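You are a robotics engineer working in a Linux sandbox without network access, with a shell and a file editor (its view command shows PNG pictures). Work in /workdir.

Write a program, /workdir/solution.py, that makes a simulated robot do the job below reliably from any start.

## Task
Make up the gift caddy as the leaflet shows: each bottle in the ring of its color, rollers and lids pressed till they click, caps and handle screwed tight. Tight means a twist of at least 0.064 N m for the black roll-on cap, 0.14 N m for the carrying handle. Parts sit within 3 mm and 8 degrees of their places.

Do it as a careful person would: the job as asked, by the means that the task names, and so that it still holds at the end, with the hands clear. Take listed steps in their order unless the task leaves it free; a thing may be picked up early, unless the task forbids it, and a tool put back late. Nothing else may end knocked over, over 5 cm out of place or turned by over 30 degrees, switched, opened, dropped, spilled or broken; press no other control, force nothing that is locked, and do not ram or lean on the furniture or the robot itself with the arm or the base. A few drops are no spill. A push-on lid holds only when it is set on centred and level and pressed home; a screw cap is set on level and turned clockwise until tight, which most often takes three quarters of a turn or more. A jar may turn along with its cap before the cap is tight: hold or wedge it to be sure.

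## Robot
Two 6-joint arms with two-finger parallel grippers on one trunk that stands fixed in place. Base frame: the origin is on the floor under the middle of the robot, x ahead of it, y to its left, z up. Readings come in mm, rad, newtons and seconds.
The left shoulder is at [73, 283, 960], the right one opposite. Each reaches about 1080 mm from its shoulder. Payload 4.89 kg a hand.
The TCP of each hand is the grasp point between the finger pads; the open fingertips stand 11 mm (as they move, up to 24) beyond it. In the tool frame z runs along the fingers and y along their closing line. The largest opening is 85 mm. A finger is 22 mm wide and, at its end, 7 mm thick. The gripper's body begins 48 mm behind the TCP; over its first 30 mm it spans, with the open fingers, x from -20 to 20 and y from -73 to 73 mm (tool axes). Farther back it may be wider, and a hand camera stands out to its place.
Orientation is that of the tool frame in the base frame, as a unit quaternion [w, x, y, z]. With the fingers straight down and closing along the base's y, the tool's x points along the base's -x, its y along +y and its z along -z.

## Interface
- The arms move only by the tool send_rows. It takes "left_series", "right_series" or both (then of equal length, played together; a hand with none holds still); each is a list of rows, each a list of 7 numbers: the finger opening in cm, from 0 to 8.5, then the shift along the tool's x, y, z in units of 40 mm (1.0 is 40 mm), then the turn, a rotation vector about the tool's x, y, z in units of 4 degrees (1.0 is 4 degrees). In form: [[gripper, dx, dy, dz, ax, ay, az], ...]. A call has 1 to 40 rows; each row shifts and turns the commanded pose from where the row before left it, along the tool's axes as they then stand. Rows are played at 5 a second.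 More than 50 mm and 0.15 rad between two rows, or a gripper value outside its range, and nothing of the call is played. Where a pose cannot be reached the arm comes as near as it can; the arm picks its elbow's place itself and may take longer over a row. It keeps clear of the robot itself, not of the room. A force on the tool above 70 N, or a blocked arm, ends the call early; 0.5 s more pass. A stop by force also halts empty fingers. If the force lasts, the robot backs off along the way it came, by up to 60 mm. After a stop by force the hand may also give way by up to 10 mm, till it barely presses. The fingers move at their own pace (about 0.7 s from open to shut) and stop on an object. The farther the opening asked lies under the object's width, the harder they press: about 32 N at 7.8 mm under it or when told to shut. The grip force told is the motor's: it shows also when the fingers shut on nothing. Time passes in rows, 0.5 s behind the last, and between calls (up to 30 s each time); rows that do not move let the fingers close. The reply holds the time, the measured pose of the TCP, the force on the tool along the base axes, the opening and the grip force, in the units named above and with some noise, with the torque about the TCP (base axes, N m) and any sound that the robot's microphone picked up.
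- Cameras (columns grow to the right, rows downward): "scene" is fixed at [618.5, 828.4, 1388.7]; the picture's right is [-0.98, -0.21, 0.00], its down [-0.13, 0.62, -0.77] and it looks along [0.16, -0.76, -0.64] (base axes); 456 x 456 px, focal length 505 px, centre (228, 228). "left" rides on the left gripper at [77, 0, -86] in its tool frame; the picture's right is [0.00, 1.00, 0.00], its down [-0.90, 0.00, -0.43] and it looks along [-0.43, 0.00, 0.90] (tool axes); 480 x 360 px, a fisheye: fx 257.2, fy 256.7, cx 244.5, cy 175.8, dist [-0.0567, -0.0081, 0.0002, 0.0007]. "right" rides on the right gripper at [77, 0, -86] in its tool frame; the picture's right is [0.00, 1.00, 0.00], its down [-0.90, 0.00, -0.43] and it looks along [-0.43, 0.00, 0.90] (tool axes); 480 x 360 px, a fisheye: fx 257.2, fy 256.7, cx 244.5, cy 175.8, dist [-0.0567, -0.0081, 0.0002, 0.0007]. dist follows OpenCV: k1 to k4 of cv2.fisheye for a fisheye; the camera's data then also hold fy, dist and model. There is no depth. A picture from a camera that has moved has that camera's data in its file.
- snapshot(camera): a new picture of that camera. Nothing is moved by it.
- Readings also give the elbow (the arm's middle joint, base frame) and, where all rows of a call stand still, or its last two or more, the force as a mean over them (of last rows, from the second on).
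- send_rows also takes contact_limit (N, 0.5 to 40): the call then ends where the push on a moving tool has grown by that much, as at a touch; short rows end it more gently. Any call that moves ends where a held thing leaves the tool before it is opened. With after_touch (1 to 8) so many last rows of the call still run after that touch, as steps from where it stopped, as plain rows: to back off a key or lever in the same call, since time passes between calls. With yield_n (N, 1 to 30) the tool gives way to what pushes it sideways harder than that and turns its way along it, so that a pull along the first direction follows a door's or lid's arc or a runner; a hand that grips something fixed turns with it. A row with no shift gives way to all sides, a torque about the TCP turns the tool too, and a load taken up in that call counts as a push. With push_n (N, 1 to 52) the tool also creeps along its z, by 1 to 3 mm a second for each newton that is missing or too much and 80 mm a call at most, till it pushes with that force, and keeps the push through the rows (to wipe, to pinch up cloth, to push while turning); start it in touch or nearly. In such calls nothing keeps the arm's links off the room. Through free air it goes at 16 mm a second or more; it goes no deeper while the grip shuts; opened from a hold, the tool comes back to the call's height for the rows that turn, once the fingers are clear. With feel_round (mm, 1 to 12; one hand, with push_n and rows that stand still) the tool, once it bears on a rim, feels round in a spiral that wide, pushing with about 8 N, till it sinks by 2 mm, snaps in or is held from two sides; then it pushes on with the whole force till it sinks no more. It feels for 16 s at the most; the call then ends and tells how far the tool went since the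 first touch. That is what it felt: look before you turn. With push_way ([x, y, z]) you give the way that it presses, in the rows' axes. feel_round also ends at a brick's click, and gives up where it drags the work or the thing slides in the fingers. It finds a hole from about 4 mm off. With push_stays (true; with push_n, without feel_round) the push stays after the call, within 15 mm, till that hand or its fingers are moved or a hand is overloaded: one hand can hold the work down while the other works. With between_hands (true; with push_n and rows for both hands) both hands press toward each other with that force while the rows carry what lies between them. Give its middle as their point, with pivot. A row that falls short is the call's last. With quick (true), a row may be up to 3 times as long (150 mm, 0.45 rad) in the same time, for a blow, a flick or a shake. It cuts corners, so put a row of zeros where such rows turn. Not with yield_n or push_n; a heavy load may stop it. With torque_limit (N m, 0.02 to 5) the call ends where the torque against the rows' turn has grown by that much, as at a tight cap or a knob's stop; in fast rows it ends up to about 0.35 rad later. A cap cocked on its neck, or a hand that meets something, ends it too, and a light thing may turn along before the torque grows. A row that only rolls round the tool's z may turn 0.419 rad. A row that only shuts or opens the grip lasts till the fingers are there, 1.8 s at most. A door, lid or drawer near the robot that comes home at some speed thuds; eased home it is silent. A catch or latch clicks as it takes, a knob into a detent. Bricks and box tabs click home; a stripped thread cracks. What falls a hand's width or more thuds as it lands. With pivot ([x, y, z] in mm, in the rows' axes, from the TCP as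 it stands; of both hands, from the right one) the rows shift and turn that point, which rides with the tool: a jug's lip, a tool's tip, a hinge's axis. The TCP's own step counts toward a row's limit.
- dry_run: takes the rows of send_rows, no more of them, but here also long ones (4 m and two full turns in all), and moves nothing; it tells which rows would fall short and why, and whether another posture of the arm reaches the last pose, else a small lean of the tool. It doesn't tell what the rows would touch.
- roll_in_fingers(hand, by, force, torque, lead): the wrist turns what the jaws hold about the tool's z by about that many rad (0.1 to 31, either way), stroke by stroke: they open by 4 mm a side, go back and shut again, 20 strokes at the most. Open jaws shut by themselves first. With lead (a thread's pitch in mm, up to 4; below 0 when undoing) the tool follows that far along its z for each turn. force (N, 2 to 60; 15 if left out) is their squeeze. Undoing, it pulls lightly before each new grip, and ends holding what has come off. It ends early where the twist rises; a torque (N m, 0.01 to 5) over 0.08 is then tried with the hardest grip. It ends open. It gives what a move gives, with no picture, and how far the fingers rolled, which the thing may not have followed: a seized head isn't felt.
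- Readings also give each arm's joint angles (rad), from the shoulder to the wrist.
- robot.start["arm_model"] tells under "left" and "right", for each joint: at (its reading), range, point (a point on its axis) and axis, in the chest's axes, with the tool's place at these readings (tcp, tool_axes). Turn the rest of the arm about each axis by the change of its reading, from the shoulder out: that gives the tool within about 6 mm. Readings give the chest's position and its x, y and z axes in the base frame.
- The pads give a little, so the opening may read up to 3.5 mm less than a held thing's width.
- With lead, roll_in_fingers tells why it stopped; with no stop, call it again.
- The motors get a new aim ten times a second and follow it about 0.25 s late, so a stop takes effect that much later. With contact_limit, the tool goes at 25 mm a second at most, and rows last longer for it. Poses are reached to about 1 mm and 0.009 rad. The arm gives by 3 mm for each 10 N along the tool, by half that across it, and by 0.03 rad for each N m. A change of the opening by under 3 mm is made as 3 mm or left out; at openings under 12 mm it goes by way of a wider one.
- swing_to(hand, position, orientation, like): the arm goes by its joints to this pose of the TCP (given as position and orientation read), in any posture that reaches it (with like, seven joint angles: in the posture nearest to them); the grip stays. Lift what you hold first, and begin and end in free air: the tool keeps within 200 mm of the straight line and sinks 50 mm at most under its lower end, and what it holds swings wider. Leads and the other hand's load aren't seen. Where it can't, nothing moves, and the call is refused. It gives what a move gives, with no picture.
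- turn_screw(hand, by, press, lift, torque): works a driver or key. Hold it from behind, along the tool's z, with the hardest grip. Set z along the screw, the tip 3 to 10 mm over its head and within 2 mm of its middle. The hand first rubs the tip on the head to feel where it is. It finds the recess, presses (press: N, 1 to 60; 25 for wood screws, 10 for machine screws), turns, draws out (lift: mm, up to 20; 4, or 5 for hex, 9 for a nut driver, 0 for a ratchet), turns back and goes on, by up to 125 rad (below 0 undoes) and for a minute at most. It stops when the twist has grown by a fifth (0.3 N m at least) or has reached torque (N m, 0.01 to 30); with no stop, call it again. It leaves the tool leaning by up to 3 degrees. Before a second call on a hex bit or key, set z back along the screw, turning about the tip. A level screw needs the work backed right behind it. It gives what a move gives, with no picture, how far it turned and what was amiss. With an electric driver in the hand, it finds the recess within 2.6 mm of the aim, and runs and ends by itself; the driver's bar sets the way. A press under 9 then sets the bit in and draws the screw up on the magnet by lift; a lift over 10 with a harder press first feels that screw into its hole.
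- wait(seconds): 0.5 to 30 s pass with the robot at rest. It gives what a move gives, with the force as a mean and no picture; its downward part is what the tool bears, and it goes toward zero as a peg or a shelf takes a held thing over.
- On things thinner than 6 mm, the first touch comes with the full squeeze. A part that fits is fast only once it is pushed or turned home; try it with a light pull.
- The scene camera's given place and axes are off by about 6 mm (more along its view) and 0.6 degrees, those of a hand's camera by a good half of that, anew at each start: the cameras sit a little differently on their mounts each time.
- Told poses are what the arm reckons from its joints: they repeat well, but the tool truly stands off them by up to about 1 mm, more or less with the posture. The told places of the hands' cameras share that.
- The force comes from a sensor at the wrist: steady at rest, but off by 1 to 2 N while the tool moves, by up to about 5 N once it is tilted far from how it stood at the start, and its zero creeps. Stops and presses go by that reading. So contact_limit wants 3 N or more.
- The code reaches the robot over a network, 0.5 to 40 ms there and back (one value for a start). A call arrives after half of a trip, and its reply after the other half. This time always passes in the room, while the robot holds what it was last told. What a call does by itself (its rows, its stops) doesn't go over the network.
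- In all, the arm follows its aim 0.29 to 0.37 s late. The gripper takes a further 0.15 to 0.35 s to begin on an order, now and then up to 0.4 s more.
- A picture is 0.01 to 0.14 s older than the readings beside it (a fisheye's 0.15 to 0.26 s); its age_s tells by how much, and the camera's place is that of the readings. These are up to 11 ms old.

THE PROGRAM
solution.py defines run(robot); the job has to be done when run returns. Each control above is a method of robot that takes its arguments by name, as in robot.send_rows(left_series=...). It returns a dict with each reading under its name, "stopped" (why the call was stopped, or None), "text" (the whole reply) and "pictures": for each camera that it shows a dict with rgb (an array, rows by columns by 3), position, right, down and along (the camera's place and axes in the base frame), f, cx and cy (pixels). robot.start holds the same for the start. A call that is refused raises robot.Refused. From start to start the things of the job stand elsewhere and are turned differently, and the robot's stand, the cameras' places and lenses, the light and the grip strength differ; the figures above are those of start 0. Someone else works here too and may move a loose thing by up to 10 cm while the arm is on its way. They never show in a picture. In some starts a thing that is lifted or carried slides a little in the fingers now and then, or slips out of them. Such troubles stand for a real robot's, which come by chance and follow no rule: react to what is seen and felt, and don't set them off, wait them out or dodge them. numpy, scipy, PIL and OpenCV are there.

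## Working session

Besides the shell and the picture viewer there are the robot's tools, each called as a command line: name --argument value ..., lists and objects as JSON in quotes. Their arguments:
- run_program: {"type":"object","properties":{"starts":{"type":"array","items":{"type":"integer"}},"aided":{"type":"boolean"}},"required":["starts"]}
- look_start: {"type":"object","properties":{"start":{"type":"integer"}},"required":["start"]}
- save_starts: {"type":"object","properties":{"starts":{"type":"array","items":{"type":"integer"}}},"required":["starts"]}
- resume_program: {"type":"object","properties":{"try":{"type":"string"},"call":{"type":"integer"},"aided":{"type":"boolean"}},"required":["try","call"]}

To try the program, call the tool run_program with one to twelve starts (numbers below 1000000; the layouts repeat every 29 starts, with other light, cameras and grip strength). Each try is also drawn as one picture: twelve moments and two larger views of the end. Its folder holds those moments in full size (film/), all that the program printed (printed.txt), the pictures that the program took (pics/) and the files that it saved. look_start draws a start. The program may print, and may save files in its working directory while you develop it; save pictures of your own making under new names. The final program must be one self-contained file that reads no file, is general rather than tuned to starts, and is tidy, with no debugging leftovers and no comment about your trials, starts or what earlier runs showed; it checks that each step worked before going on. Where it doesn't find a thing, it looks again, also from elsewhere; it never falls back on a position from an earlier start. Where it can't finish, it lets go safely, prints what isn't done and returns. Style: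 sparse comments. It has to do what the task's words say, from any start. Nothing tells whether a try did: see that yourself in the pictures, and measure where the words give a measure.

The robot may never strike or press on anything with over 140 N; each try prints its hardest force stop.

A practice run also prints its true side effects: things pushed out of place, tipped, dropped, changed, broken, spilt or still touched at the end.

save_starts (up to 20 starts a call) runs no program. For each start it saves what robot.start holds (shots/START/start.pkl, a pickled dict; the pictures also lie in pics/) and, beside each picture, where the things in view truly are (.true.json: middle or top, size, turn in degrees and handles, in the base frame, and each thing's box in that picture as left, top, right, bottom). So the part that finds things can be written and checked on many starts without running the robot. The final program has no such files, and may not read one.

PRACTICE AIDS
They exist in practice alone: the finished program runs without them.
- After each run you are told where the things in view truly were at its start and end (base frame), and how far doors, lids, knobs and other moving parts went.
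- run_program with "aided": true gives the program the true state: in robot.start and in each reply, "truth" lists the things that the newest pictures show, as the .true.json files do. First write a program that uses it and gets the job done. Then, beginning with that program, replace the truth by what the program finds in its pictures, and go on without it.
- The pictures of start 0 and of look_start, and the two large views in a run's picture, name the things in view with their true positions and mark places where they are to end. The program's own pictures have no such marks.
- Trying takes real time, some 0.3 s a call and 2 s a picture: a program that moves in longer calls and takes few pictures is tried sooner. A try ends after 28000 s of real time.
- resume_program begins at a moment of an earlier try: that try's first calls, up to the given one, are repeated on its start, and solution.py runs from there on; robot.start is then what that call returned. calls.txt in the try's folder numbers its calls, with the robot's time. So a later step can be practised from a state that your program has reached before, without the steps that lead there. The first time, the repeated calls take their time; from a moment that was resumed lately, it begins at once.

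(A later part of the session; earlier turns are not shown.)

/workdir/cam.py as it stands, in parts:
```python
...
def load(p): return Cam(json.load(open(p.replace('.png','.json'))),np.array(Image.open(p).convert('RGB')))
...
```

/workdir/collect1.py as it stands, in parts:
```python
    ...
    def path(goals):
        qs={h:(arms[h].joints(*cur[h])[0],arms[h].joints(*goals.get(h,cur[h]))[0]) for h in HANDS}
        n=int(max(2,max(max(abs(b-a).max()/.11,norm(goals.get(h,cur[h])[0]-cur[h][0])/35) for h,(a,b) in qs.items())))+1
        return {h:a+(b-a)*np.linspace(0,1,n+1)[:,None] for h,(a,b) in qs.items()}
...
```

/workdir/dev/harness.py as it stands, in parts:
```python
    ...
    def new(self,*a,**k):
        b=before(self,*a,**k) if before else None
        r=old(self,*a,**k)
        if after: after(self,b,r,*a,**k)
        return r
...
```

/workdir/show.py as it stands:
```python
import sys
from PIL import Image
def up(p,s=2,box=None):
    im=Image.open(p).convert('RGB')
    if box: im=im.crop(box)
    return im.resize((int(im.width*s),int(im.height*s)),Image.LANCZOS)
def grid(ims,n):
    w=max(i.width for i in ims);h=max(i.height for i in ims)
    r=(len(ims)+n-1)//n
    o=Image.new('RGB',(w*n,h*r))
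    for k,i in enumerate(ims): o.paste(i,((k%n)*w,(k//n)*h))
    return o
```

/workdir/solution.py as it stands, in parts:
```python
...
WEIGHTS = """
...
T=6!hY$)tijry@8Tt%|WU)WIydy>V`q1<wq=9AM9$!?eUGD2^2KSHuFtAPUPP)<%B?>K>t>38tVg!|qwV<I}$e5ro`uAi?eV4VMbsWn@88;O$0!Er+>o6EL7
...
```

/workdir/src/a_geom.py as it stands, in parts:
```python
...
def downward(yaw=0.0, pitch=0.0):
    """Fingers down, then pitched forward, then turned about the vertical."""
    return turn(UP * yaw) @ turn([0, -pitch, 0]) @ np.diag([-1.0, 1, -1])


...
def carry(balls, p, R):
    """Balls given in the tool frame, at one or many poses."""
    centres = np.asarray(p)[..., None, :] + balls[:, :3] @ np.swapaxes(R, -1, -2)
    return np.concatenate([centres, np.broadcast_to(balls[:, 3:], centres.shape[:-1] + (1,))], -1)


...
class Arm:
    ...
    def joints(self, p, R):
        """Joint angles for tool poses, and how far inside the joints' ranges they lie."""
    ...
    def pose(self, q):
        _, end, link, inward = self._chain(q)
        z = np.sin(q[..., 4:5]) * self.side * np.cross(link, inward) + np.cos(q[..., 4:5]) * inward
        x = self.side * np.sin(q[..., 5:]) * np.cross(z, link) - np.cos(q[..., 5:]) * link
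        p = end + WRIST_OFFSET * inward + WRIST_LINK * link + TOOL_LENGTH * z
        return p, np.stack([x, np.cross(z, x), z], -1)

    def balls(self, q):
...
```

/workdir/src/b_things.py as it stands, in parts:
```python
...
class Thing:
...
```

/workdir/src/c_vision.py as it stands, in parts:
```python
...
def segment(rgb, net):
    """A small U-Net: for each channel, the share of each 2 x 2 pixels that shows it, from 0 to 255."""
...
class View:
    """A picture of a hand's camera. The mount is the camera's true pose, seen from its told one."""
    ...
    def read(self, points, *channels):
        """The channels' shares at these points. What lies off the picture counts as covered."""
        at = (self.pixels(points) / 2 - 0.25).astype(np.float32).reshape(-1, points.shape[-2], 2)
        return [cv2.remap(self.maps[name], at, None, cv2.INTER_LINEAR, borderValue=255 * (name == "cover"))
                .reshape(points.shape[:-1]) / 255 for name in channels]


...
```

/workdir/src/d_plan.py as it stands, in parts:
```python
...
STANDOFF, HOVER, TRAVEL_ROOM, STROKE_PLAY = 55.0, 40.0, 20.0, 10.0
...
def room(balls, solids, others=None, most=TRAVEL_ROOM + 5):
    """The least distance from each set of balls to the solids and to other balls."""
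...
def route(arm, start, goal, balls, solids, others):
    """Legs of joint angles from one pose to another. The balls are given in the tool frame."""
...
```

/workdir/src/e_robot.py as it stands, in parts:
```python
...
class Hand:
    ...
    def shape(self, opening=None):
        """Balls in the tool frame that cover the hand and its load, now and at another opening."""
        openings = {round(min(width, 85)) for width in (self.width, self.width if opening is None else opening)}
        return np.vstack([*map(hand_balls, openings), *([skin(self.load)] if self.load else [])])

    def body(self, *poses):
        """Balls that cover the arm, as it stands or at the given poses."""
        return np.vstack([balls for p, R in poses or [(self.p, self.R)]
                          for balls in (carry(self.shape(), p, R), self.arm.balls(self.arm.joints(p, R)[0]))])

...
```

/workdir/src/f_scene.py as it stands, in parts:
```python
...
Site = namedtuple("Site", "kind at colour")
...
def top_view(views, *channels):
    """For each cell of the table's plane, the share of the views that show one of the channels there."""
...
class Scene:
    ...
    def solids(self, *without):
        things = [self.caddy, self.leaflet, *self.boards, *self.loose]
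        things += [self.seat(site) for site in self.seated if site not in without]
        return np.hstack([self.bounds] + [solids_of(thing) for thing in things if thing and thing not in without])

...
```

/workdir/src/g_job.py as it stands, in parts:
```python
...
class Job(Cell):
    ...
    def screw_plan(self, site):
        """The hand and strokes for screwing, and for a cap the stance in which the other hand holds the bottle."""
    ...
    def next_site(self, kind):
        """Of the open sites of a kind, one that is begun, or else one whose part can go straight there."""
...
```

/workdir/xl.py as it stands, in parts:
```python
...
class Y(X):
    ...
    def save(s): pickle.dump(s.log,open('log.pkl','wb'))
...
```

View /workdir/runs/023_start88/film.png

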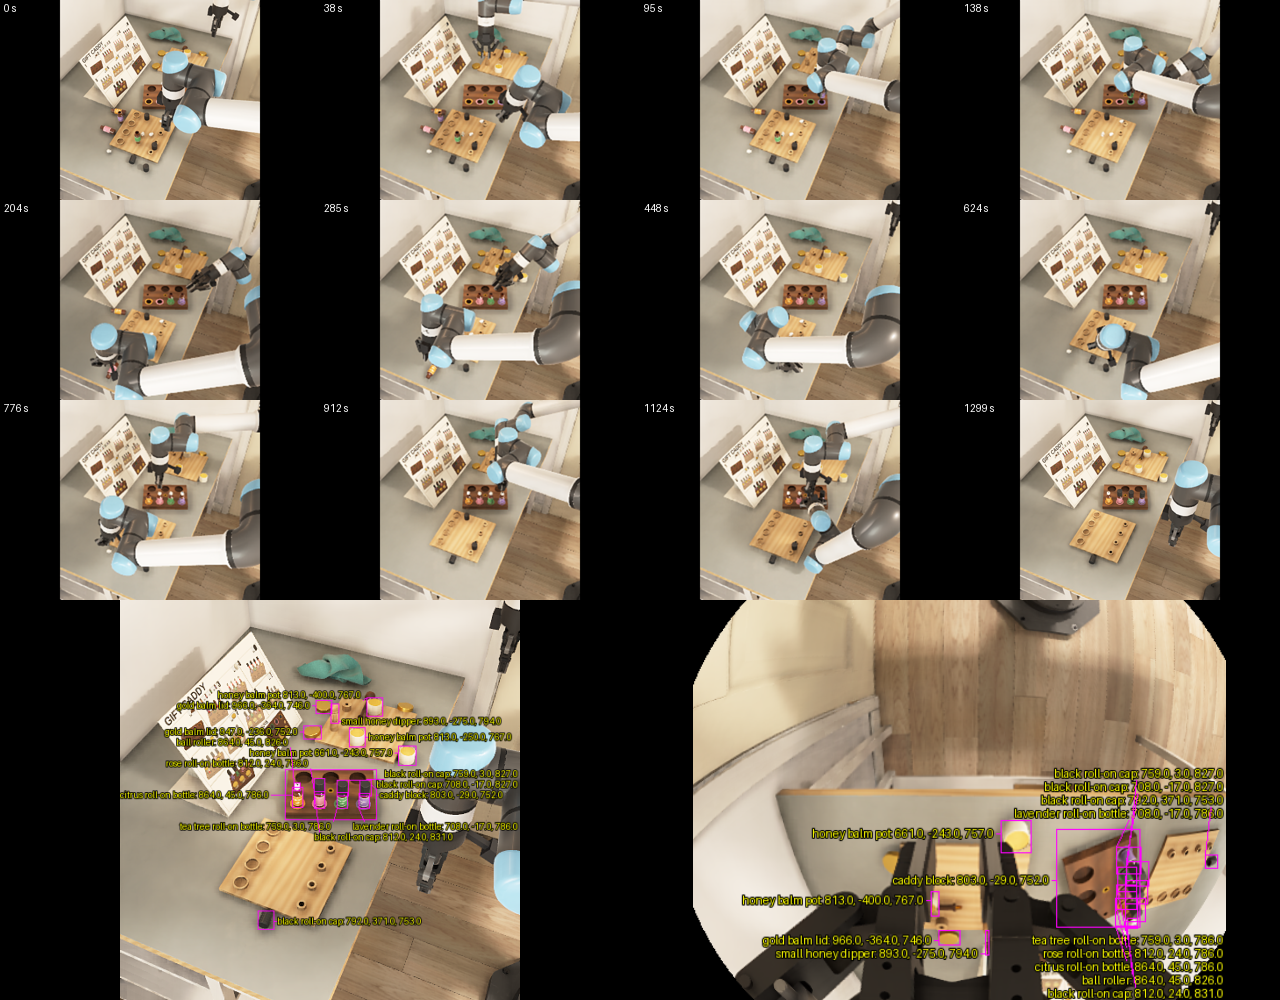

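```bash
cd /workdir && ls runs/023_start88 | head; cat dev/lib.py; cat dev/review.py | head -40; grep -n "^62[0-9]\|^ *62[0-9]" runs/023_start88/calls.txt | cut -c1-300 | head -8; python - <<'E'
import pickle,numpy as np
for s in (87,88):
    L=pickle.load(open(f'runs/023_start{s}/log.pkl','rb'))
    e=L[-1]; st=e['state']
    print({k:np.round(v,2).tolist() for k,v in st.items() if 'position' in k or 'joint' in k or 'orient' in k})
    b=e['model']['bounds']; print(b['p']-b['half'],b['p']+b['half'])
print(list(st))
l=[x for x in L if x['event']=='look'][5]; print(l.keys(), l['n'], l['age_s'])
E
```

```text
calls.txt
film
film.png
log.pkl
pics
printed.txt
solution.py
import glob as _g
for _f in sorted(_g.glob('/workdir/src/[a-y]_*.py')): exec(compile(open(_f).read(),_f,'exec'),globals())

def mount_of(x): return Thing('mount',x[:3],turn(x[3:]))
from label import *
from show import grid
def undump(L): return [Thing(*a) for a in L]
def crop(e,v,t,size=110,span=None,draw=True,label=''):
    span=span or (max(LENGTH[t.kind],2*RADIUS[t.kind])*.62+9)
    z=unit(t.middle-v.eye); x=unit(np.cross(v.axes[:,1],z)); y=np.cross(z,x); g=(np.arange(size)+.5-size/2)*2*span/size
    P=t.middle+g[None,:,None]*x+g[:,None,None]*y; im=cv2.remap(e['rgb'],v.pixels(P).astype(np.float32),None,cv2.INTER_CUBIC)
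    im=np.ascontiguousarray((255*(im/255.)**.8).astype(np.uint8)); d=norm(t.middle-v.eye)
    for k,part in enumerate(SHAPES[t.kind] if draw else ()):
        if not shows(part,t.p,t.R,v.eye): continue
        Q=outline(t,part,v.eye)[0]-v.eye; uv=np.c_[Q@x,Q@y]/(Q@z)[:,None]*d*size/2/span+size/2-.5
        for u in np.rint(uv).astype(int):
            if 0<=u[0]<size-1 and 0<=u[1]<size-1: im[u[1],u[0]]={'face':(0,255,0),'hollow':(0,0,255),'colour':(255,255,0)}.get(part.channel,(255,0,0))
    cv2.putText(im,label,(1,9),0,.33,(255,255,255),1); return im
def seen_best(t,E,V,T,n=2):
    out=[]
    for e,v in zip(E,V):
        u=v.pixels(t.middle)
        if not(40<u[0]<440 and 25<u[1]<215): continue
        d=norm(t.middle-v.eye); ray=unit(t.middle-v.eye)
        for o in T:
            if o is not t and o.kind in PARTS:
                for f in(.15,.5,.85):
                    c=o.at([0,0,LENGTH[o.kind]*f])-v.eye
                    if c@ray<norm(t.middle-v.eye) and norm(c-ray*(c@ray))<RADIUS[o.kind]+4: d+=60
        out.append((d,e,v))
    return [(e,v) for _,e,v in sorted(out,key=lambda a:a[0])[:n]]
def load_fit(s):
    D=load_start(s); F=pickle.load(open(f'/workdir/dev/fits/{s}.pkl','rb')); E=D['log']; return E,[View(e,mount_of(F['M'][e['hand']]),None) for e in E],F,undump(F['things'])
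if __name__=='__main__':
    cond=eval('lambda t,src,s,i:'+sys.argv[1]); size=int(sys.argv[2]); n=int(sys.argv[3]); cols=int(sys.argv[4]); ims=[]
    for s in range(58,86):
        E,V,F,T=load_fit(s)
        for i,(t,src) in enumerate(zip(T,F['src'])):
            if t.kind in PARTS and cond(t,src,s,i):
                ims.append(Image.fromarray(np.hstack([crop(e,v,t,size,label=f'{s}.{i}'*(k==0)) for k,(e,v) in enumerate(seen_best(t,E,V,T,n))])))
    print(len(ims)); grid(ims,cols).save('/workdir/v/a.png')
620:620 1149.4 s send_rows
621:621 1150.7 s send_rows
622:622 1152.5 s send_rows
623:623 1156.6 s send_rows
624:624 1158.7 s send_rows
625:625 1161.0 s send_rows
626:626 1162.3 s send_rows
627:627 1163.6 s send_rows
{'left_position': [480.3, 330.0, 1059.7], 'left_orientation': [-0.0, -0.0, 1.0, -0.0], 'left_joint angles': [-0.11, -0.18, 0.0, 1.94, 1.76, 1.57, -0.1], 'right_position': [479.6, -330.0, 1059.6], 'right_orientation': [0.0, -0.0, 1.0, 0.0], 'right_joint angles': [-0.11, -0.18, 0.0, 1.95, 1.77, 1.57, -0.11], 'chest position': [0.0, -0.2, 960.0], "left joints allow a turn about the tool's z of": [2.97, -3.14], "right joints allow a turn about the tool's z of": [3.14, -2.97]}
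[[  490. -1500.     0.]
 [ -500. -1500.     0.]
 [ -500. -1500.     0.]] [[1500. 1500.  740.]
 [1500. -845. 2500.]
 [ 520. -815. 2500.]]
{'left_position': [480.4, 330.2, 1060.1], 'left_orientation': [0.0, -0.0, 1.0, 0.0], 'left_joint angles': [-0.11, -0.18, 0.0, 1.95, 1.77, 1.57, -0.1], 'right_position': [480.5, -329.7, 1060.6], 'right_orientation': [-0.0, -0.0, 1.0, -0.0], 'right_joint angles': [-0.1, -0.18, 0.0, 1.94, 1.76, 1.58, -0.1], 'chest position': [-0.0, 0.1, 960.1], "left joints allow a turn about the tool's z of": [2.97, -3.14], "right joints allow a turn about the tool's z of": [3.14, -2.97]}
[[  590. -1500.     0.]
 [ -500. -1500.     0.]
 [ -500. -1500.     0.]] [[1500. 1500.  740.]
 [1500. -675. 2500.]
 [ 620. -645. 2500.]]
['stopped', 't', 'left_position', 'left_orientation', 'left_force', 'left_torque', 'left_gripper_width', 'left_grasp_force', 'left_joint angles', 'left_elbow', 'right_position', 'right_orientation', 'right_force', 'right_torque', 'right_gripper_width', 'right_grasp_force', 'right_joint angles', 'right_elbow', 'chest position', 'chest axes', 'arm_model', 'left_mean force', 'right_mean force', "left joints allow a turn about the tool's z of", 'taken', "right joints allow a turn about the tool's z of", 'stopped in row 10 (left hand)', 'stopped in row 4 (left hand)', 'heard', 'stopped in row 24 (left hand)', 'stopped in row 3 (right hand)']
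dict_keys(['position', 'right', 'down', 'along', 'f', 'cx', 'cy', 'fy', 'dist', 'model', 'age_s', 'event', 'hand', 'tag', 'n', 't', 'state', 'truth'])  0.203
```

```bash
cd /workdir/dev && cat label.py | head -120; cat > replay.py <<'E'
from lib import *
import pickle,json,glob,os
from PIL import Image
NET=[None]
def net(path='/workdir/dev/net2.pkl'):
    if NET[0] is None: NET[0]=pickle.load(open(path,'rb'))
    return NET[0]
START=pickle.load(open(sorted(glob.glob('/workdir/shots/*/start.pkl'))[0],'rb'))
def load(run):
    L=pickle.load(open(f'/workdir/runs/{run}/log.pkl','rb')); return L
def thing(a): return a and Thing(*a[:4])
class FakeRobot:
    class Refused(Exception): pass
    def __init__(s,state): s.start=dict(START); s.start.update(state)
def job_at(e):
    global unpack,WEIGHTS
    import lib; lib.WEIGHTS=''; lib.unpack=lambda t:net()
    j=Job(FakeRobot(e['state'])); m=e['model']; s=j.scene
    s.caddy=thing(m['caddy']); s.boards=[*map(thing,m['boards'])]; s.leaflet=thing(m['leaflet']); s.loose={thing(a):1. for a in m['loose']}
    s.seated={Site(*k):v.copy() for k,v in m['seated'].items()}; s.bounds=m['bounds']; j.done={Site(*k) for k in m['done']}
    s.bare=m.get('bare')
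    for h in j.hands: h.load=thing(m['loads'][h.name]); h.mount.p,h.mount.R=m['mounts'][h.name]
    return j
E
ls ../runs/023_start88/pics | head -8; ls ../runs/023_start88/pics | wc -l; python - <<'E'
from replay import *
L=load('023_start88'); T=[e for e in L if e['event']=='trouble' and 'free way' in e['text']]
e=T[3]; j=job_at(e); site=j.next_site('cap'); print(site)
hand,plan,hold=j.screw_plan(site); print(hand.name,plan,hold)
r=j.hands[1]; print(r.p,j.hands[0].p)
goal=(hold.p-hold.R[:,2]*STANDOFF,hold.R); print(r.arm.joints(*goal))
S=j.scene.solids(); print('room',room(carry(r.shape(hold.opening),*goal),S),room(r.arm.balls(r.arm.joints(*goal)[0]),S))
first,last=r.arm.joints(r.p,r.R)[0],r.arm.joints(*goal)[0]; print(first,last)
q=np.linspace(first,last,20); p,R=r.arm.pose(q); print(np.c_[p,r.arm.joints(p,R)[1],room(carry(r.shape(),p,R),S),room(r.arm.balls(q),S)].round(2))
E
```

```text
from data import *
from lib import *
from scipy.spatial import ConvexHull
CH={n:i for i,n in enumerate(CHANNELS)}; NC=len(CHANNELS); IGN=1<<30
def bits(*n): return sum(1<<CH[k] for k in n)
_rays={}
def cam_rays(v):
    k=(tuple(v.focal),tuple(v.centre))
    if k not in _rays:
        uv=np.stack(np.meshgrid(np.arange(480),np.arange(360)),-1); _rays[k]=(v.rays(uv)@v.axes).astype(np.float32)
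    return _rays[k]@v.axes.T.astype(np.float32)
_pl={}
def planes(P,cache=True):
    k=P.tobytes()
    if k not in _pl or not cache:
        if np.ptp(P[:,2])<1e-6: P=np.vstack([P,P-[0,0,.01]])
        e=np.unique(np.round(ConvexHull(P).equations,6),axis=0).astype(np.float32)
        if not cache: return e
        _pl[k]=e
    return _pl[k]
class Canvas:
    def __init__(s,v): s.v=v; s.D=cam_rays(v); s.z=np.full((360,480),1e5,np.float32); s.c=np.zeros((360,480),np.int32)
    def cast(s,P,p,R,cache=True):
        W=P@R.T+p; v=s.v
        if np.ptp(W,axis=0).max()>60 and len(W)<40: W=(W[:,None,None]+(W[None,:,None]-W[:,None,None])*np.linspace(0,1,9)[:,None]).reshape(-1,3)
        if (unit(W-v.eye)@v.axes[:,2]).max()<.3 and norm(W-v.eye).min()>np.ptp(W,axis=0).max(): return None
        uv=v.pixels(W); lo=np.clip(np.floor(uv.min(0))-6,0,[480,360]).astype(int); hi=np.clip(np.ceil(uv.max(0))+7,0,[480,360]).astype(int)
        if (hi<=lo).any(): return None
        roi=np.s_[lo[1]:hi[1],lo[0]:hi[0]]; E=planes(P,cache); n=(E[:,:3]@R.T).astype(np.float32); d=(E[:,3]+n@(v.eye-p)).astype(np.float32)
        a=s.D[roi]@n.T; a[abs(a)<1e-9]=1e-9; t=-d/a
        t0=np.where(a<0,t,-1e9).max(-1); t1=np.where(a>0,t,1e9).min(-1)
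        return roi,np.where((t0<=t1)&(t0>0),t0,np.inf)
    def draw(s,P,p,R,code,bias=0,cache=True):
        r=s.cast(P,p,R,cache)
        if r is None: return
        roi,t=r; t=t-bias; m=t<s.z[roi]; s.z[roi][m]=t[m]; s.c[roi][m]=code
    def thing(s,t):
        S=SHAPES[t.kind]; base=bits(S[0].channel)
        for k,pt in enumerate(S):
            for i,P in enumerate(pt.pieces):
                ch=pt.channel
                if ch=='colour': ch=t.colour if t.kind=='bottle' else COLOURS[i]
                code=base|bits(ch)
                if t.kind=='caddy' and k>1: code|=bits('face')
                if t.kind=='caddy' and k==3 and i<4: code|=bits(COLOURS[i])
                if pt.facing and np.ptp(P[:,2])<1e-6 and pt.facing*dot(s.v.eye-t.at(P.mean(0)),t.axis)<=0: continue
                s.draw(P,t.p,t.R,code,.05*k)
def prism(circles,x):
    a=np.arange(10)*np.pi/5; return np.array([(sx*x,y+r*np.cos(b),z+r*np.sin(b)) for y,z,r in circles for b in (a if r else [0]) for sx in(-1,1)])
def gripper(w):
    h,t=w/2,fingertip(w); sw=0.58-np.arcsin((h-5.7)/57.5); kn=(30.6+32.5*np.cos(sw),-83.3+32.5*np.sin(sw))
    f=[prism([(h,t,0),(h+7.5,t,0),(h,t-37.5,0),(h+7.5,t-37.5,0)],11),prism([(h+7,t-7,3),(h+8,t-44,6.5),(h+9,t-28,5)],7),
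       prism([(h+7.5,t-44.5,6),(h+25.5,t-51,6)],7),prism([(h+25.5,t-51,6.5),(*kn,6.5)],13),prism([(h+7.5,t-44.5,6.5),(13.2,-77.3,6.5)],19),prism([(*kn,6),(30.6,-83.3,7)],8)]
    return f+[P*[1,-1,1] for P in f]+[prism([(-12,-54,0),(12,-54,0),(-22,-62,0),(22,-62,0),(-38,-90,0),(38,-90,0)],20),prism([(-20,-80,0),(20,-80,0),(-30,-140,0),(30,-140,0)],30)]
def pose_of(st,h): return np.array(st[h+'_position']),Rotation.from_quat(st[h+'_orientation'],scalar_first=True).as_matrix()
ARMS={h:Arm(pickle.load(open('/workdir/shots/0/start.pkl','rb')),h) for h in HANDS}
def render(e,v,things,table,width=None):
    """Bit codes for each pixel; IGN marks unknown pixels."""
    C=Canvas(v); rgb=e['rgb']; h=e['hand']; st=e['state']
    D=C.D; t=(TABLE-v.eye[2])/np.minimum(D[...,2],-1e-6); X=v.eye+D*t[...,None].astype(np.float32)
    on=(X[...,0]>table[0])&(X[...,0]<table[0]+TSIZE[0])&(X[...,1]>table[1])&(X[...,1]<table[1]+TSIZE[1])
    f=cv2.blur(rgb,(3,3)).astype(np.float32)+4
    teal=(f[...,1]>1.17*f[...,0])&(X[...,0]>table[0]+230)&(X[...,1]<table[1]+260)
    teal=cv2.morphologyEx(teal.astype(np.uint8),cv2.MORPH_CLOSE,np.ones((7,7)))>0
    C.z[on]=t[on]; C.c[on&~teal]=bits('table')
    for th in things: C.thing(th)
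    scene=C.c.copy(); p,R=pose_of(st,h); w=width or min(max(st[h+'_gripper_width'],0),85.3)
    G=Canvas.__new__(Canvas); G.v,G.D,G.z,G.c=v,D,np.full_like(C.z,1e5),np.zeros_like(C.c)
    for P in gripper(w): G.draw(P,p,R,bits('robot'),cache=False)
    for pad in pads(p,R,w):
        if dot(v.eye-pad.p,pad.axis)>0: G.draw(SHAPES['pad'][0].pieces[0],pad.p,pad.R,bits('robot','face'),.1)
    g=(G.c>0); front=G.z<C.z; u=g.astype(np.uint8); K=lambda n:cv2.getStructuringElement(cv2.MORPH_ELLIPSE,(n,n))
    near=C.z<norm(p-v.eye)+25
    band=(cv2.dilate(u,K(21))>0)&~(cv2.erode(u,K(11))>0)&~near
    tipzone=norm(unit(D)-unit(p+R@[0,w/2+3,fingertip(w)-12]-v.eye))<.2; tipzone|=norm(unit(D)-unit(p+R@[0,-w/2-3,fingertip(w)-12]-v.eye))<.2
    lum=f.mean(2); darkness=np.median(lum[g]) if g.any() else 40
    bg=np.percentile(lum[(scene==bits('table'))&~g],50) if ((scene==bits('table'))&~g).sum()>500 else 150
    dark=lum<darkness+.28*(bg-darkness)
    out=np.where(g&front,G.c,scene)
    clear=((scene&bits('table','board'))>0)|(scene==0)&on
    gd=cv2.dilate(u,K(21))>0
    padcore=(G.z<1e4)&tipzone
    out[band&clear&dark&~g&~tipzone]=bits('robot'); m=band&clear&~dark&g&~padcore; out[m]=scene[m]
    out[band&~clear&~(padcore|tipzone&~g)]|=IGN
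    uv=np.stack(np.meshgrid(np.arange(480),np.arange(360)),-1); black=(norm(uv-v.centre)>250)&(cv2.blur(rgb,(3,3)).max(2)<22)|(norm(uv-v.centre)>263)
    out[black]=bits('robot'); out[(cv2.dilate(black.astype(np.uint8),K(7))>0)&~black]|=IGN
    o=OTHER[h]; po,Ro=pose_of(st,o); wo=int(np.clip(st[o+'_gripper_width'],0,85)); A=ARMS[o]
    B=np.vstack([carry(hand_balls(wo),po,Ro),A.balls(np.delete(st[o+'_joint angles'],2)),ARMS[h].balls(np.delete(st[h+'_joint angles'],2))])
    Ds=D[::4,::4]; c=B[:,:3]-v.eye; al=Ds@c.T.astype(np.float32); hit=((dot(c,c)-al*al<(B[:,3]+9)**2)&(al>0)&(al<C.z[::4,::4,None]+B[:,3]+10)).any(-1)
    if hit.any():
        hit=(cv2.resize(cv2.dilate(hit.astype(np.uint8),K(3)),(480,360),interpolation=cv2.INTER_NEAREST)>0)&~(g&front)&~near
        G.z[:]=1e5; G.c[:]=0
        for P in gripper(wo): G.draw(P,po,Ro,bits('robot'),cache=False)
        sure=(cv2.erode((G.c>0).astype(np.uint8),K(5))>0)&(G.z<C.z)&hit|hit&dark&clear&(lum<darkness*1.4)&~black&(scene>0)
        out[hit]|=IGN; out[sure]=bits('robot')
    return out
TSIZE=(758,1210)
PAL=dict(bottle=(255,0,0),roller=(0,255,255),cap=(255,0,255),pot=(0,0,255),lid=(0,255,0),dipper=(255,255,0),handle=(255,128,0),robot=(0,160,0),caddy=(0,255,128),stand=(128,0,255),board=(0,128,255),leaflet=(255,0,128),table=(255,255,255),face=(0,0,0),hollow=(255,255,255))
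def overlay(rgb,code,k=2,skip=()):
    im=cv2.resize(rgb,None,fx=k,fy=k,interpolation=cv2.INTER_CUBIC); c=cv2.resize(code,None,fx=k,fy=k,interpolation=cv2.INTER_NEAREST)
    m=(c&IGN)>0; im[m]=im[m]*.7+np.array([0,0,70])
    for n in CHANNELS[::-1]:
        if n in skip: continue
        cs,_=cv2.findContours(((c>>CH[n])&1).astype(np.uint8),cv2.RETR_LIST,cv2.CHAIN_APPROX_NONE); cv2.drawContours(im,cs,-1,PAL.get(n,(90,90,255)),1)
    return im
def pack(name,items):
    """items: (rgb, code, channels to ignore, weight). Bit 29 in a code: table unknown there."""
    A=np.zeros((len(items),360,480,4),np.uint8); meta=[]
    for i,(rgb,code,off,wt) in enumerate(items):
        code=np.where(code&IGN,IGN,code); u,inv=np.unique(code,return_inverse=True); A[i,...,:3]=rgb; A[i,...,3]=inv.reshape(code.shape)
        u=np.r_[u,np.full(256-len(u),IGN)]; y=((u[:,None]>>np.arange(NC))&1).astype(np.uint8); w=np.ones_like(y)*((u&IGN)==0)[:,None]
        w[:,[CH[k] for k in off]]=0; w[(u>>29)&1>0,CH['table']]=0; sp=[]
        for k,rep in zip(PARTS+('caddy','hollow'),(1,2,1,1,1,2,3,1,.3)):
            if k in off: continue
            n,_,stt,cen=cv2.connectedComponentsWithStats(((code>>CH[k])&1).astype(np.uint8))
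            for j in range(1,n):
                if stt[j,4]>60: sp+=[cen[j]]*int(np.random.rand()+rep*min(3,np.sqrt(stt[j,4]/300)))
        meta.append(dict(y=y,wt=w.astype(np.uint8),spots=np.array(sp),w=wt*(.3+min(len(sp),12)/12)))
    os.makedirs(os.path.dirname(name),exist_ok=True); np.save(name+'.npy',A); pickle.dump(meta,open(name+'.pkl','wb'))
def paint(rgb,maps,k=1):
000_left.json
000_left.png
000_right.json
000_right.png
000_scene.json
000_scene.png
002_left.json
002_left.png
378
Site(kind='cap', at=(28, 46), colour='rose')
right Strokes(cost=np.float64(1.7434006965958109), grasp=Grasp(p=array([ 0.        ,  0.        , 35.25996845]), R=array([[-1.,  0.,  0.],
       [ 0.,  1.,  0.],
       [ 0.,  0., -1.]]), width=25.6, cost=np.float64(0.0)), first=np.float64(-3.4033920413889427), last=np.float64(-5.497787143782138)) Stance(cost=np.float64(1.8831282154861755), p=array([808.65574586,  36.01292015, 799.94861385]), R=array([[-0.12150818,  0.96592583,  0.22852365],
       [ 0.45347471,  0.25881905, -0.85286188],
       [-0.88294759,  0.        , -0.46947156]]), opening=36)
[712.6 122.  941.1] [811.8  23.7 945. ]
(array([0.66919649, 1.52703996, 0.        , 0.88662888, 2.51611401,
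       2.31412059]), np.float64(-0.16))
room 21.712257 25.0
[ 0.78230319  1.04751994  0.81044536  1.86518697  2.61810244 -1.57885275] [0.66919649 1.52703996 0.         0.88662888 2.51611401 2.31412059]
[[ 7.1260e+02  1.2200e+02  9.4110e+02  2.8000e-01  2.5000e+01  2.5000e+01]
 [ 7.1745e+02  1.2063e+02  9.3382e+02  1.3000e-01  2.5000e+01  2.5000e+01]
 [ 7.2191e+02  1.1884e+02  9.2659e+02 -2.0000e-02  2.5000e+01  2.5000e+01]
 [ 7.2599e+02  1.1665e+02  9.1942e+02 -1.5000e-01  2.5000e+01  2.5000e+01]
 [ 7.2966e+02  1.1407e+02  9.1233e+02 -2.2000e-01  2.5000e+01  2.5000e+01]
 [ 7.3294e+02  1.1110e+02  9.0533e+02 -2.1000e-01  2.5000e+01  2.5000e+01]
 [ 7.3581e+02  1.0775e+02  8.9842e+02 -1.1000e-01  2.5000e+01  2.5000e+01]
 [ 7.3827e+02  1.0404e+02  8.9163e+02 -1.0000e-02  2.5000e+01  2.5000e+01]
 [ 7.4032e+02  9.9980e+01  8.8496e+02  1.1000e-01  2.5000e+01  2.5000e+01]
 [ 7.4195e+02  9.5560e+01  8.7841e+02  2.6000e-01  2.5000e+01  2.5000e+01]
 [ 7.4317e+02  9.0810e+01  8.7201e+02  2.2000e-01  2.5000e+01  2.5000e+01]
 [ 7.4397e+02  8.5740e+01  8.6576e+02  1.8000e-01  2.5000e+01  2.5000e+01]
 [ 7.4435e+02  8.0350e+01  8.5968e+02  1.4000e-01  2.5000e+01  2.5000e+01]
 [ 7.4430e+02  7.4650e+01  8.5376e+02  1.0000e-01  2.5000e+01  2.5000e+01]
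 [ 7.4384e+02  6.8670e+01  8.4803e+02  5.0000e-02  2.5000e+01  2.5000e+01]
 [ 7.4296e+02  6.2410e+01  8.4248e+02  1.0000e-02  1.9080e+01  2.5000e+01]
 [ 7.4165e+02  5.5870e+01  8.3714e+02 -3.0000e-02  1.5130e+01  2.5000e+01]
 [ 7.3993e+02  4.9090e+01  8.3200e+02 -7.0000e-02  1.2380e+01  2.5000e+01]
 [ 7.3779e+02  4.2060e+01  8.2707e+02 -1.2000e-01  5.8300e+00  2.5000e+01]
 [ 7.3524e+02  3.4800e+01  8.2237e+02 -1.6000e-01 -1.0000e+00  2.5000e+01]]
```

```bash
cd /workdir/dev && export OPENBLAS_NUM_THREADS=1 && python - <<'E'
from replay import *
np.set_printoptions(suppress=True,linewidth=160)
for run,k in(('023_start88',3),('023_start87',3)):
    L=load(run); T=[e for e in L if e['event']=='trouble' and 'free way' in e['text']]
    e=T[k]; j=job_at(e); l,r=j.hands; print(r.p,l.p,r.width)
    goal=(np.array([480,-330,1060.]),downward())
    S=j.scene.solids(); O=l.body()
    first,last=r.arm.joints(r.p,r.R)[0],r.arm.joints(*goal)[0]; print(first,last, route(r.arm,(r.p,r.R),goal,r.shape(),S,O) is not None)
    q=np.linspace(first,last,14); p,R=r.arm.pose(q); print(np.c_[p,r.arm.joints(p,R)[1],room(carry(r.shape(),p,R),S),room(r.arm.balls(q),S),room(carry(r.shape(),p,R),S[:0],O),room(r.arm.balls(q),S[:0],O)].round(2))
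E
```

```text
[712.6 122.  941.1] [811.8  23.7 945. ] 20.4
[ 0.78230319  1.04751994  0.81044536  1.86518697  2.61810244 -1.57885275] [-0.10616778 -0.18086865  1.94695319  1.76608454  1.57079633 -0.10616778] False
[[ 712.6   122.    941.1     0.28   25.     25.     25.     25.  ]
 [ 725.5    70.38  961.02    0.21   25.     25.    -11.89   11.21]
 [ 731.23   18.7   979.63    0.16   25.     25.    -31.44   12.18]
 [ 730.02  -32.02  996.77    0.14   25.     25.    -16.52   18.12]
 [ 722.28  -80.81 1012.26    0.16   25.     25.    -38.75    8.53]
 [ 708.54 -126.81 1025.96    0.22   25.     25.    -11.82   25.  ]
 [ 689.49 -169.23 1037.73    0.3    25.     25.     25.     25.  ]
 [ 665.88 -207.43 1047.48    0.37   25.     25.     25.     25.  ]
 [ 638.59 -240.89 1055.1     0.47   25.     25.     25.     25.  ]
 [ 608.54 -269.25 1060.54    0.55   25.     25.     25.     25.  ]
 [ 576.69 -292.3  1063.76    0.62   25.     25.     25.     25.  ]
 [ 544.02 -310.   1064.74    0.67   25.     25.     25.     25.  ]
 [ 511.48 -322.48 1063.47    0.71   25.     25.     25.     25.  ]
 [ 480.   -330.   1060.      0.76   25.     25.     25.     25.  ]]
[692.   87.3 953.2] [753.7  23.3 954.6] 20.1
[ 0.77002282  0.92534536  1.02229511  1.97168249  2.61966285 -1.60300655] [-0.10616778 -0.18086865  1.94695319  1.76608454  1.57079633 -0.10616778] False
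[[ 692.     87.3   953.2     0.28   25.     25.     25.     25.  ]
 [ 702.11   38.06  969.53    0.23   25.     25.     -4.48   20.51]
 [ 705.82  -10.61  984.73    0.17   25.     25.    -32.78   17.47]
 [ 703.46  -57.87  998.71    0.15   25.     25.    -44.63  -13.19]
 [ 695.44 -102.92 1011.39    0.17   25.     25.    -59.19   -9.96]
 [ 682.3  -145.07 1022.71    0.23   25.     25.    -16.38   24.55]
 [ 664.69 -183.71 1032.62    0.3    25.     25.     25.     25.  ]
 [ 643.29 -218.34 1041.05    0.37   25.     25.     25.     25.  ]
 [ 618.89 -248.59 1048.      0.47   25.     25.     25.     25.  ]
 [ 592.27 -274.21 1053.42    0.55   25.     25.     25.     25.  ]
 [ 564.27 -295.08 1057.33    0.62   25.     25.     25.     25.  ]
 [ 535.7  -311.22 1059.71    0.67   25.     25.     25.     25.  ]
 [ 507.36 -322.77 1060.59    0.71   25.     25.     25.     25.  ]
 [ 480.   -330.   1060.      0.76   25.     25.     25.     25.  ]]
```

```bash
cd /workdir/dev && export OPENBLAS_NUM_THREADS=1 && cat data.py | head -30; cat >> replay.py <<'E'
def looks(run,L=None):
    L=L or load(run); E=[e for e in L if e['event']=='look']
    for e in E: e['file']=f"/workdir/runs/{run}/pics/{e['n']:03d}_{e['hand']}.png"
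    return E
def rgb_of(e): return np.array(Image.open(e['file']).convert('RGB'))
def view_of(e,m=None,seg=True):
    m=m or e['model']; return View(e,Thing('mount',*m['mounts'][e['hand']]),segment(rgb_of(e),net()) if seg else None)
E
python - <<'E'
from replay import *
L=load('023_start87'); print([ (e['n'],e['hand'],e['tag']) for e in L if e['event']=='look'][:24])
E
ls ../runs/023_start87/pics | head -30 | tr '\n' ' '
```

```text
import sys,pickle,glob,json,os,numpy as np,cv2
sys.path[:0]=['/workdir','/workdir/src','/workdir/dev']
from PIL import Image
def rundir(s): return glob.glob(f'/workdir/runs/01[567]_start{s}')[0]
def load_run(d):
    L=pickle.load(open(d+'/log.pkl','rb')); fs=sorted(glob.glob(d+'/pics/*.png')); fs=[f for f in fs if not os.path.basename(f).startswith('000_')]
    assert len(fs)==len(L['log']),(len(fs),len(L['log']))
    for e,f in zip(L['log'],fs):
        assert e['hand'] in os.path.basename(f); e['file']=f; e['rgb']=np.array(Image.open(f).convert('RGB'))
    return L
def truth(layout):
    out=[]
    for f in glob.glob(f'/workdir/shots/{layout}/pics/*.true.json')+glob.glob(f'/workdir/shots/{layout+29}/pics/*.true.json'):
        for t in json.load(open(f))['things']:
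            if not any(o['name']==t['name'] and np.abs(np.subtract(o['centre'],t['centre'])).max()<3 for o in out): out.append(t)
    return sorted(out,key=lambda t:'caddy' not in t['name'])
def load_start(s):
    D=load_run(rundir(s)); D['truth']=D['truth'] or truth(s%29); return D
def cal_cam(e,x):
    from cam import Cam; from a_geom import turn
    c=Cam(e);k=4+(0 if e['hand']=='left' else 6); c.p=c.p+c.R@x[k:k+3];c.R=c.R@turn(x[k+3:k+6]/200); return c
[('', 'left', 'survey'), ('', 'left', 'survey'), ('', 'left', 'survey'), ('', 'left', 'survey'), ('', 'left', 'survey'), ('', 'left', 'survey'), ('', 'right', 'survey'), ('', 'right', 'survey'), ('', 'right', 'survey'), ('', 'right', 'survey'), ('', 'right', 'survey'), ('', 'right', 'survey'), ('', 'right', 'survey'), ('', 'right', 'survey'), ('', 'right', 'survey'), ('', 'left', 'survey'), ('', 'left', 'survey'), ('', 'left', 'survey'), ('', 'left', 'fetch'), ('', 'left', 'fetch'), ('', 'left', 'fetch'), ('', 'left', 'pick'), ('', 'right', 'insert'), ('', 'left', 'insert')]
000_left.json 000_left.png 000_right.json 000_right.png 000_scene.json 000_scene.png 002_left.json 002_left.png 004_left.json 004_left.png 007_left.json 007_left.png 009_left.json 009_left.png 012_left.json 012_left.png 014_left.json 014_left.png 017_right.json 017_right.png 019_right.json 019_right.png 021_right.json 021_right.png 024_right.json 024_right.png 026_right.json 026_right.png 029_right.json 029_right.png 
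```

```bash
cd /workdir/dev && export OPENBLAS_NUM_THREADS=1 && python - <<'E'
import re
s=open('replay.py').read()
s=s.replace('''    for e in E: e['file']=f"/workdir/runs/{run}/pics/{e['n']:03d}_{e['hand']}.png"''','''    fs=sorted((f for f in glob.glob(f'/workdir/runs/{run}/pics/*.png') if not os.path.basename(f).startswith('000_')),key=lambda f:int(os.path.basename(f).split('_')[0]))
    if len(fs)!=len(E): print('pictures',len(fs),'looks',len(E))
    for e,f in zip(E,fs): assert e['hand'] in os.path.basename(f); e['file']=f
    E=E[:len(fs)]''')
open('replay.py','w').write(s)
E
python - <<'E'
from replay import *
from label import paint
from show import grid
L=load('023_start87'); E=looks('023_start87',L); m=[e for e in L if e['event']=='survey'][0]['model']
V=[view_of(e,m) for e in E[:18]]
top=top_view(V,'table','board')
im=cv2.resize((top.clip(0,1)*255).astype(np.uint8)[::-1,::-1],None,fx=4,fy=4,interpolation=0)
ims=[Image.fromarray(im).convert('RGB').resize((720,360))]
for i in (6,7,8):
    a=rgb_of(E[i]); t=cv2.resize(V[i].maps['table'],(480,360)); ims.append(Image.fromarray(np.hstack([a,np.dstack([t]*3)])).resize((720,270)))
W=Image.new('RGB',(1440,630)); W.paste(ims[0],(0,0)); W.paste(ims[1],(720,0)); W.paste(ims[2],(0,360)); W.paste(ims[3],(720,360)); W.save('../v/a.png')
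E
```

```text
(no output)
```

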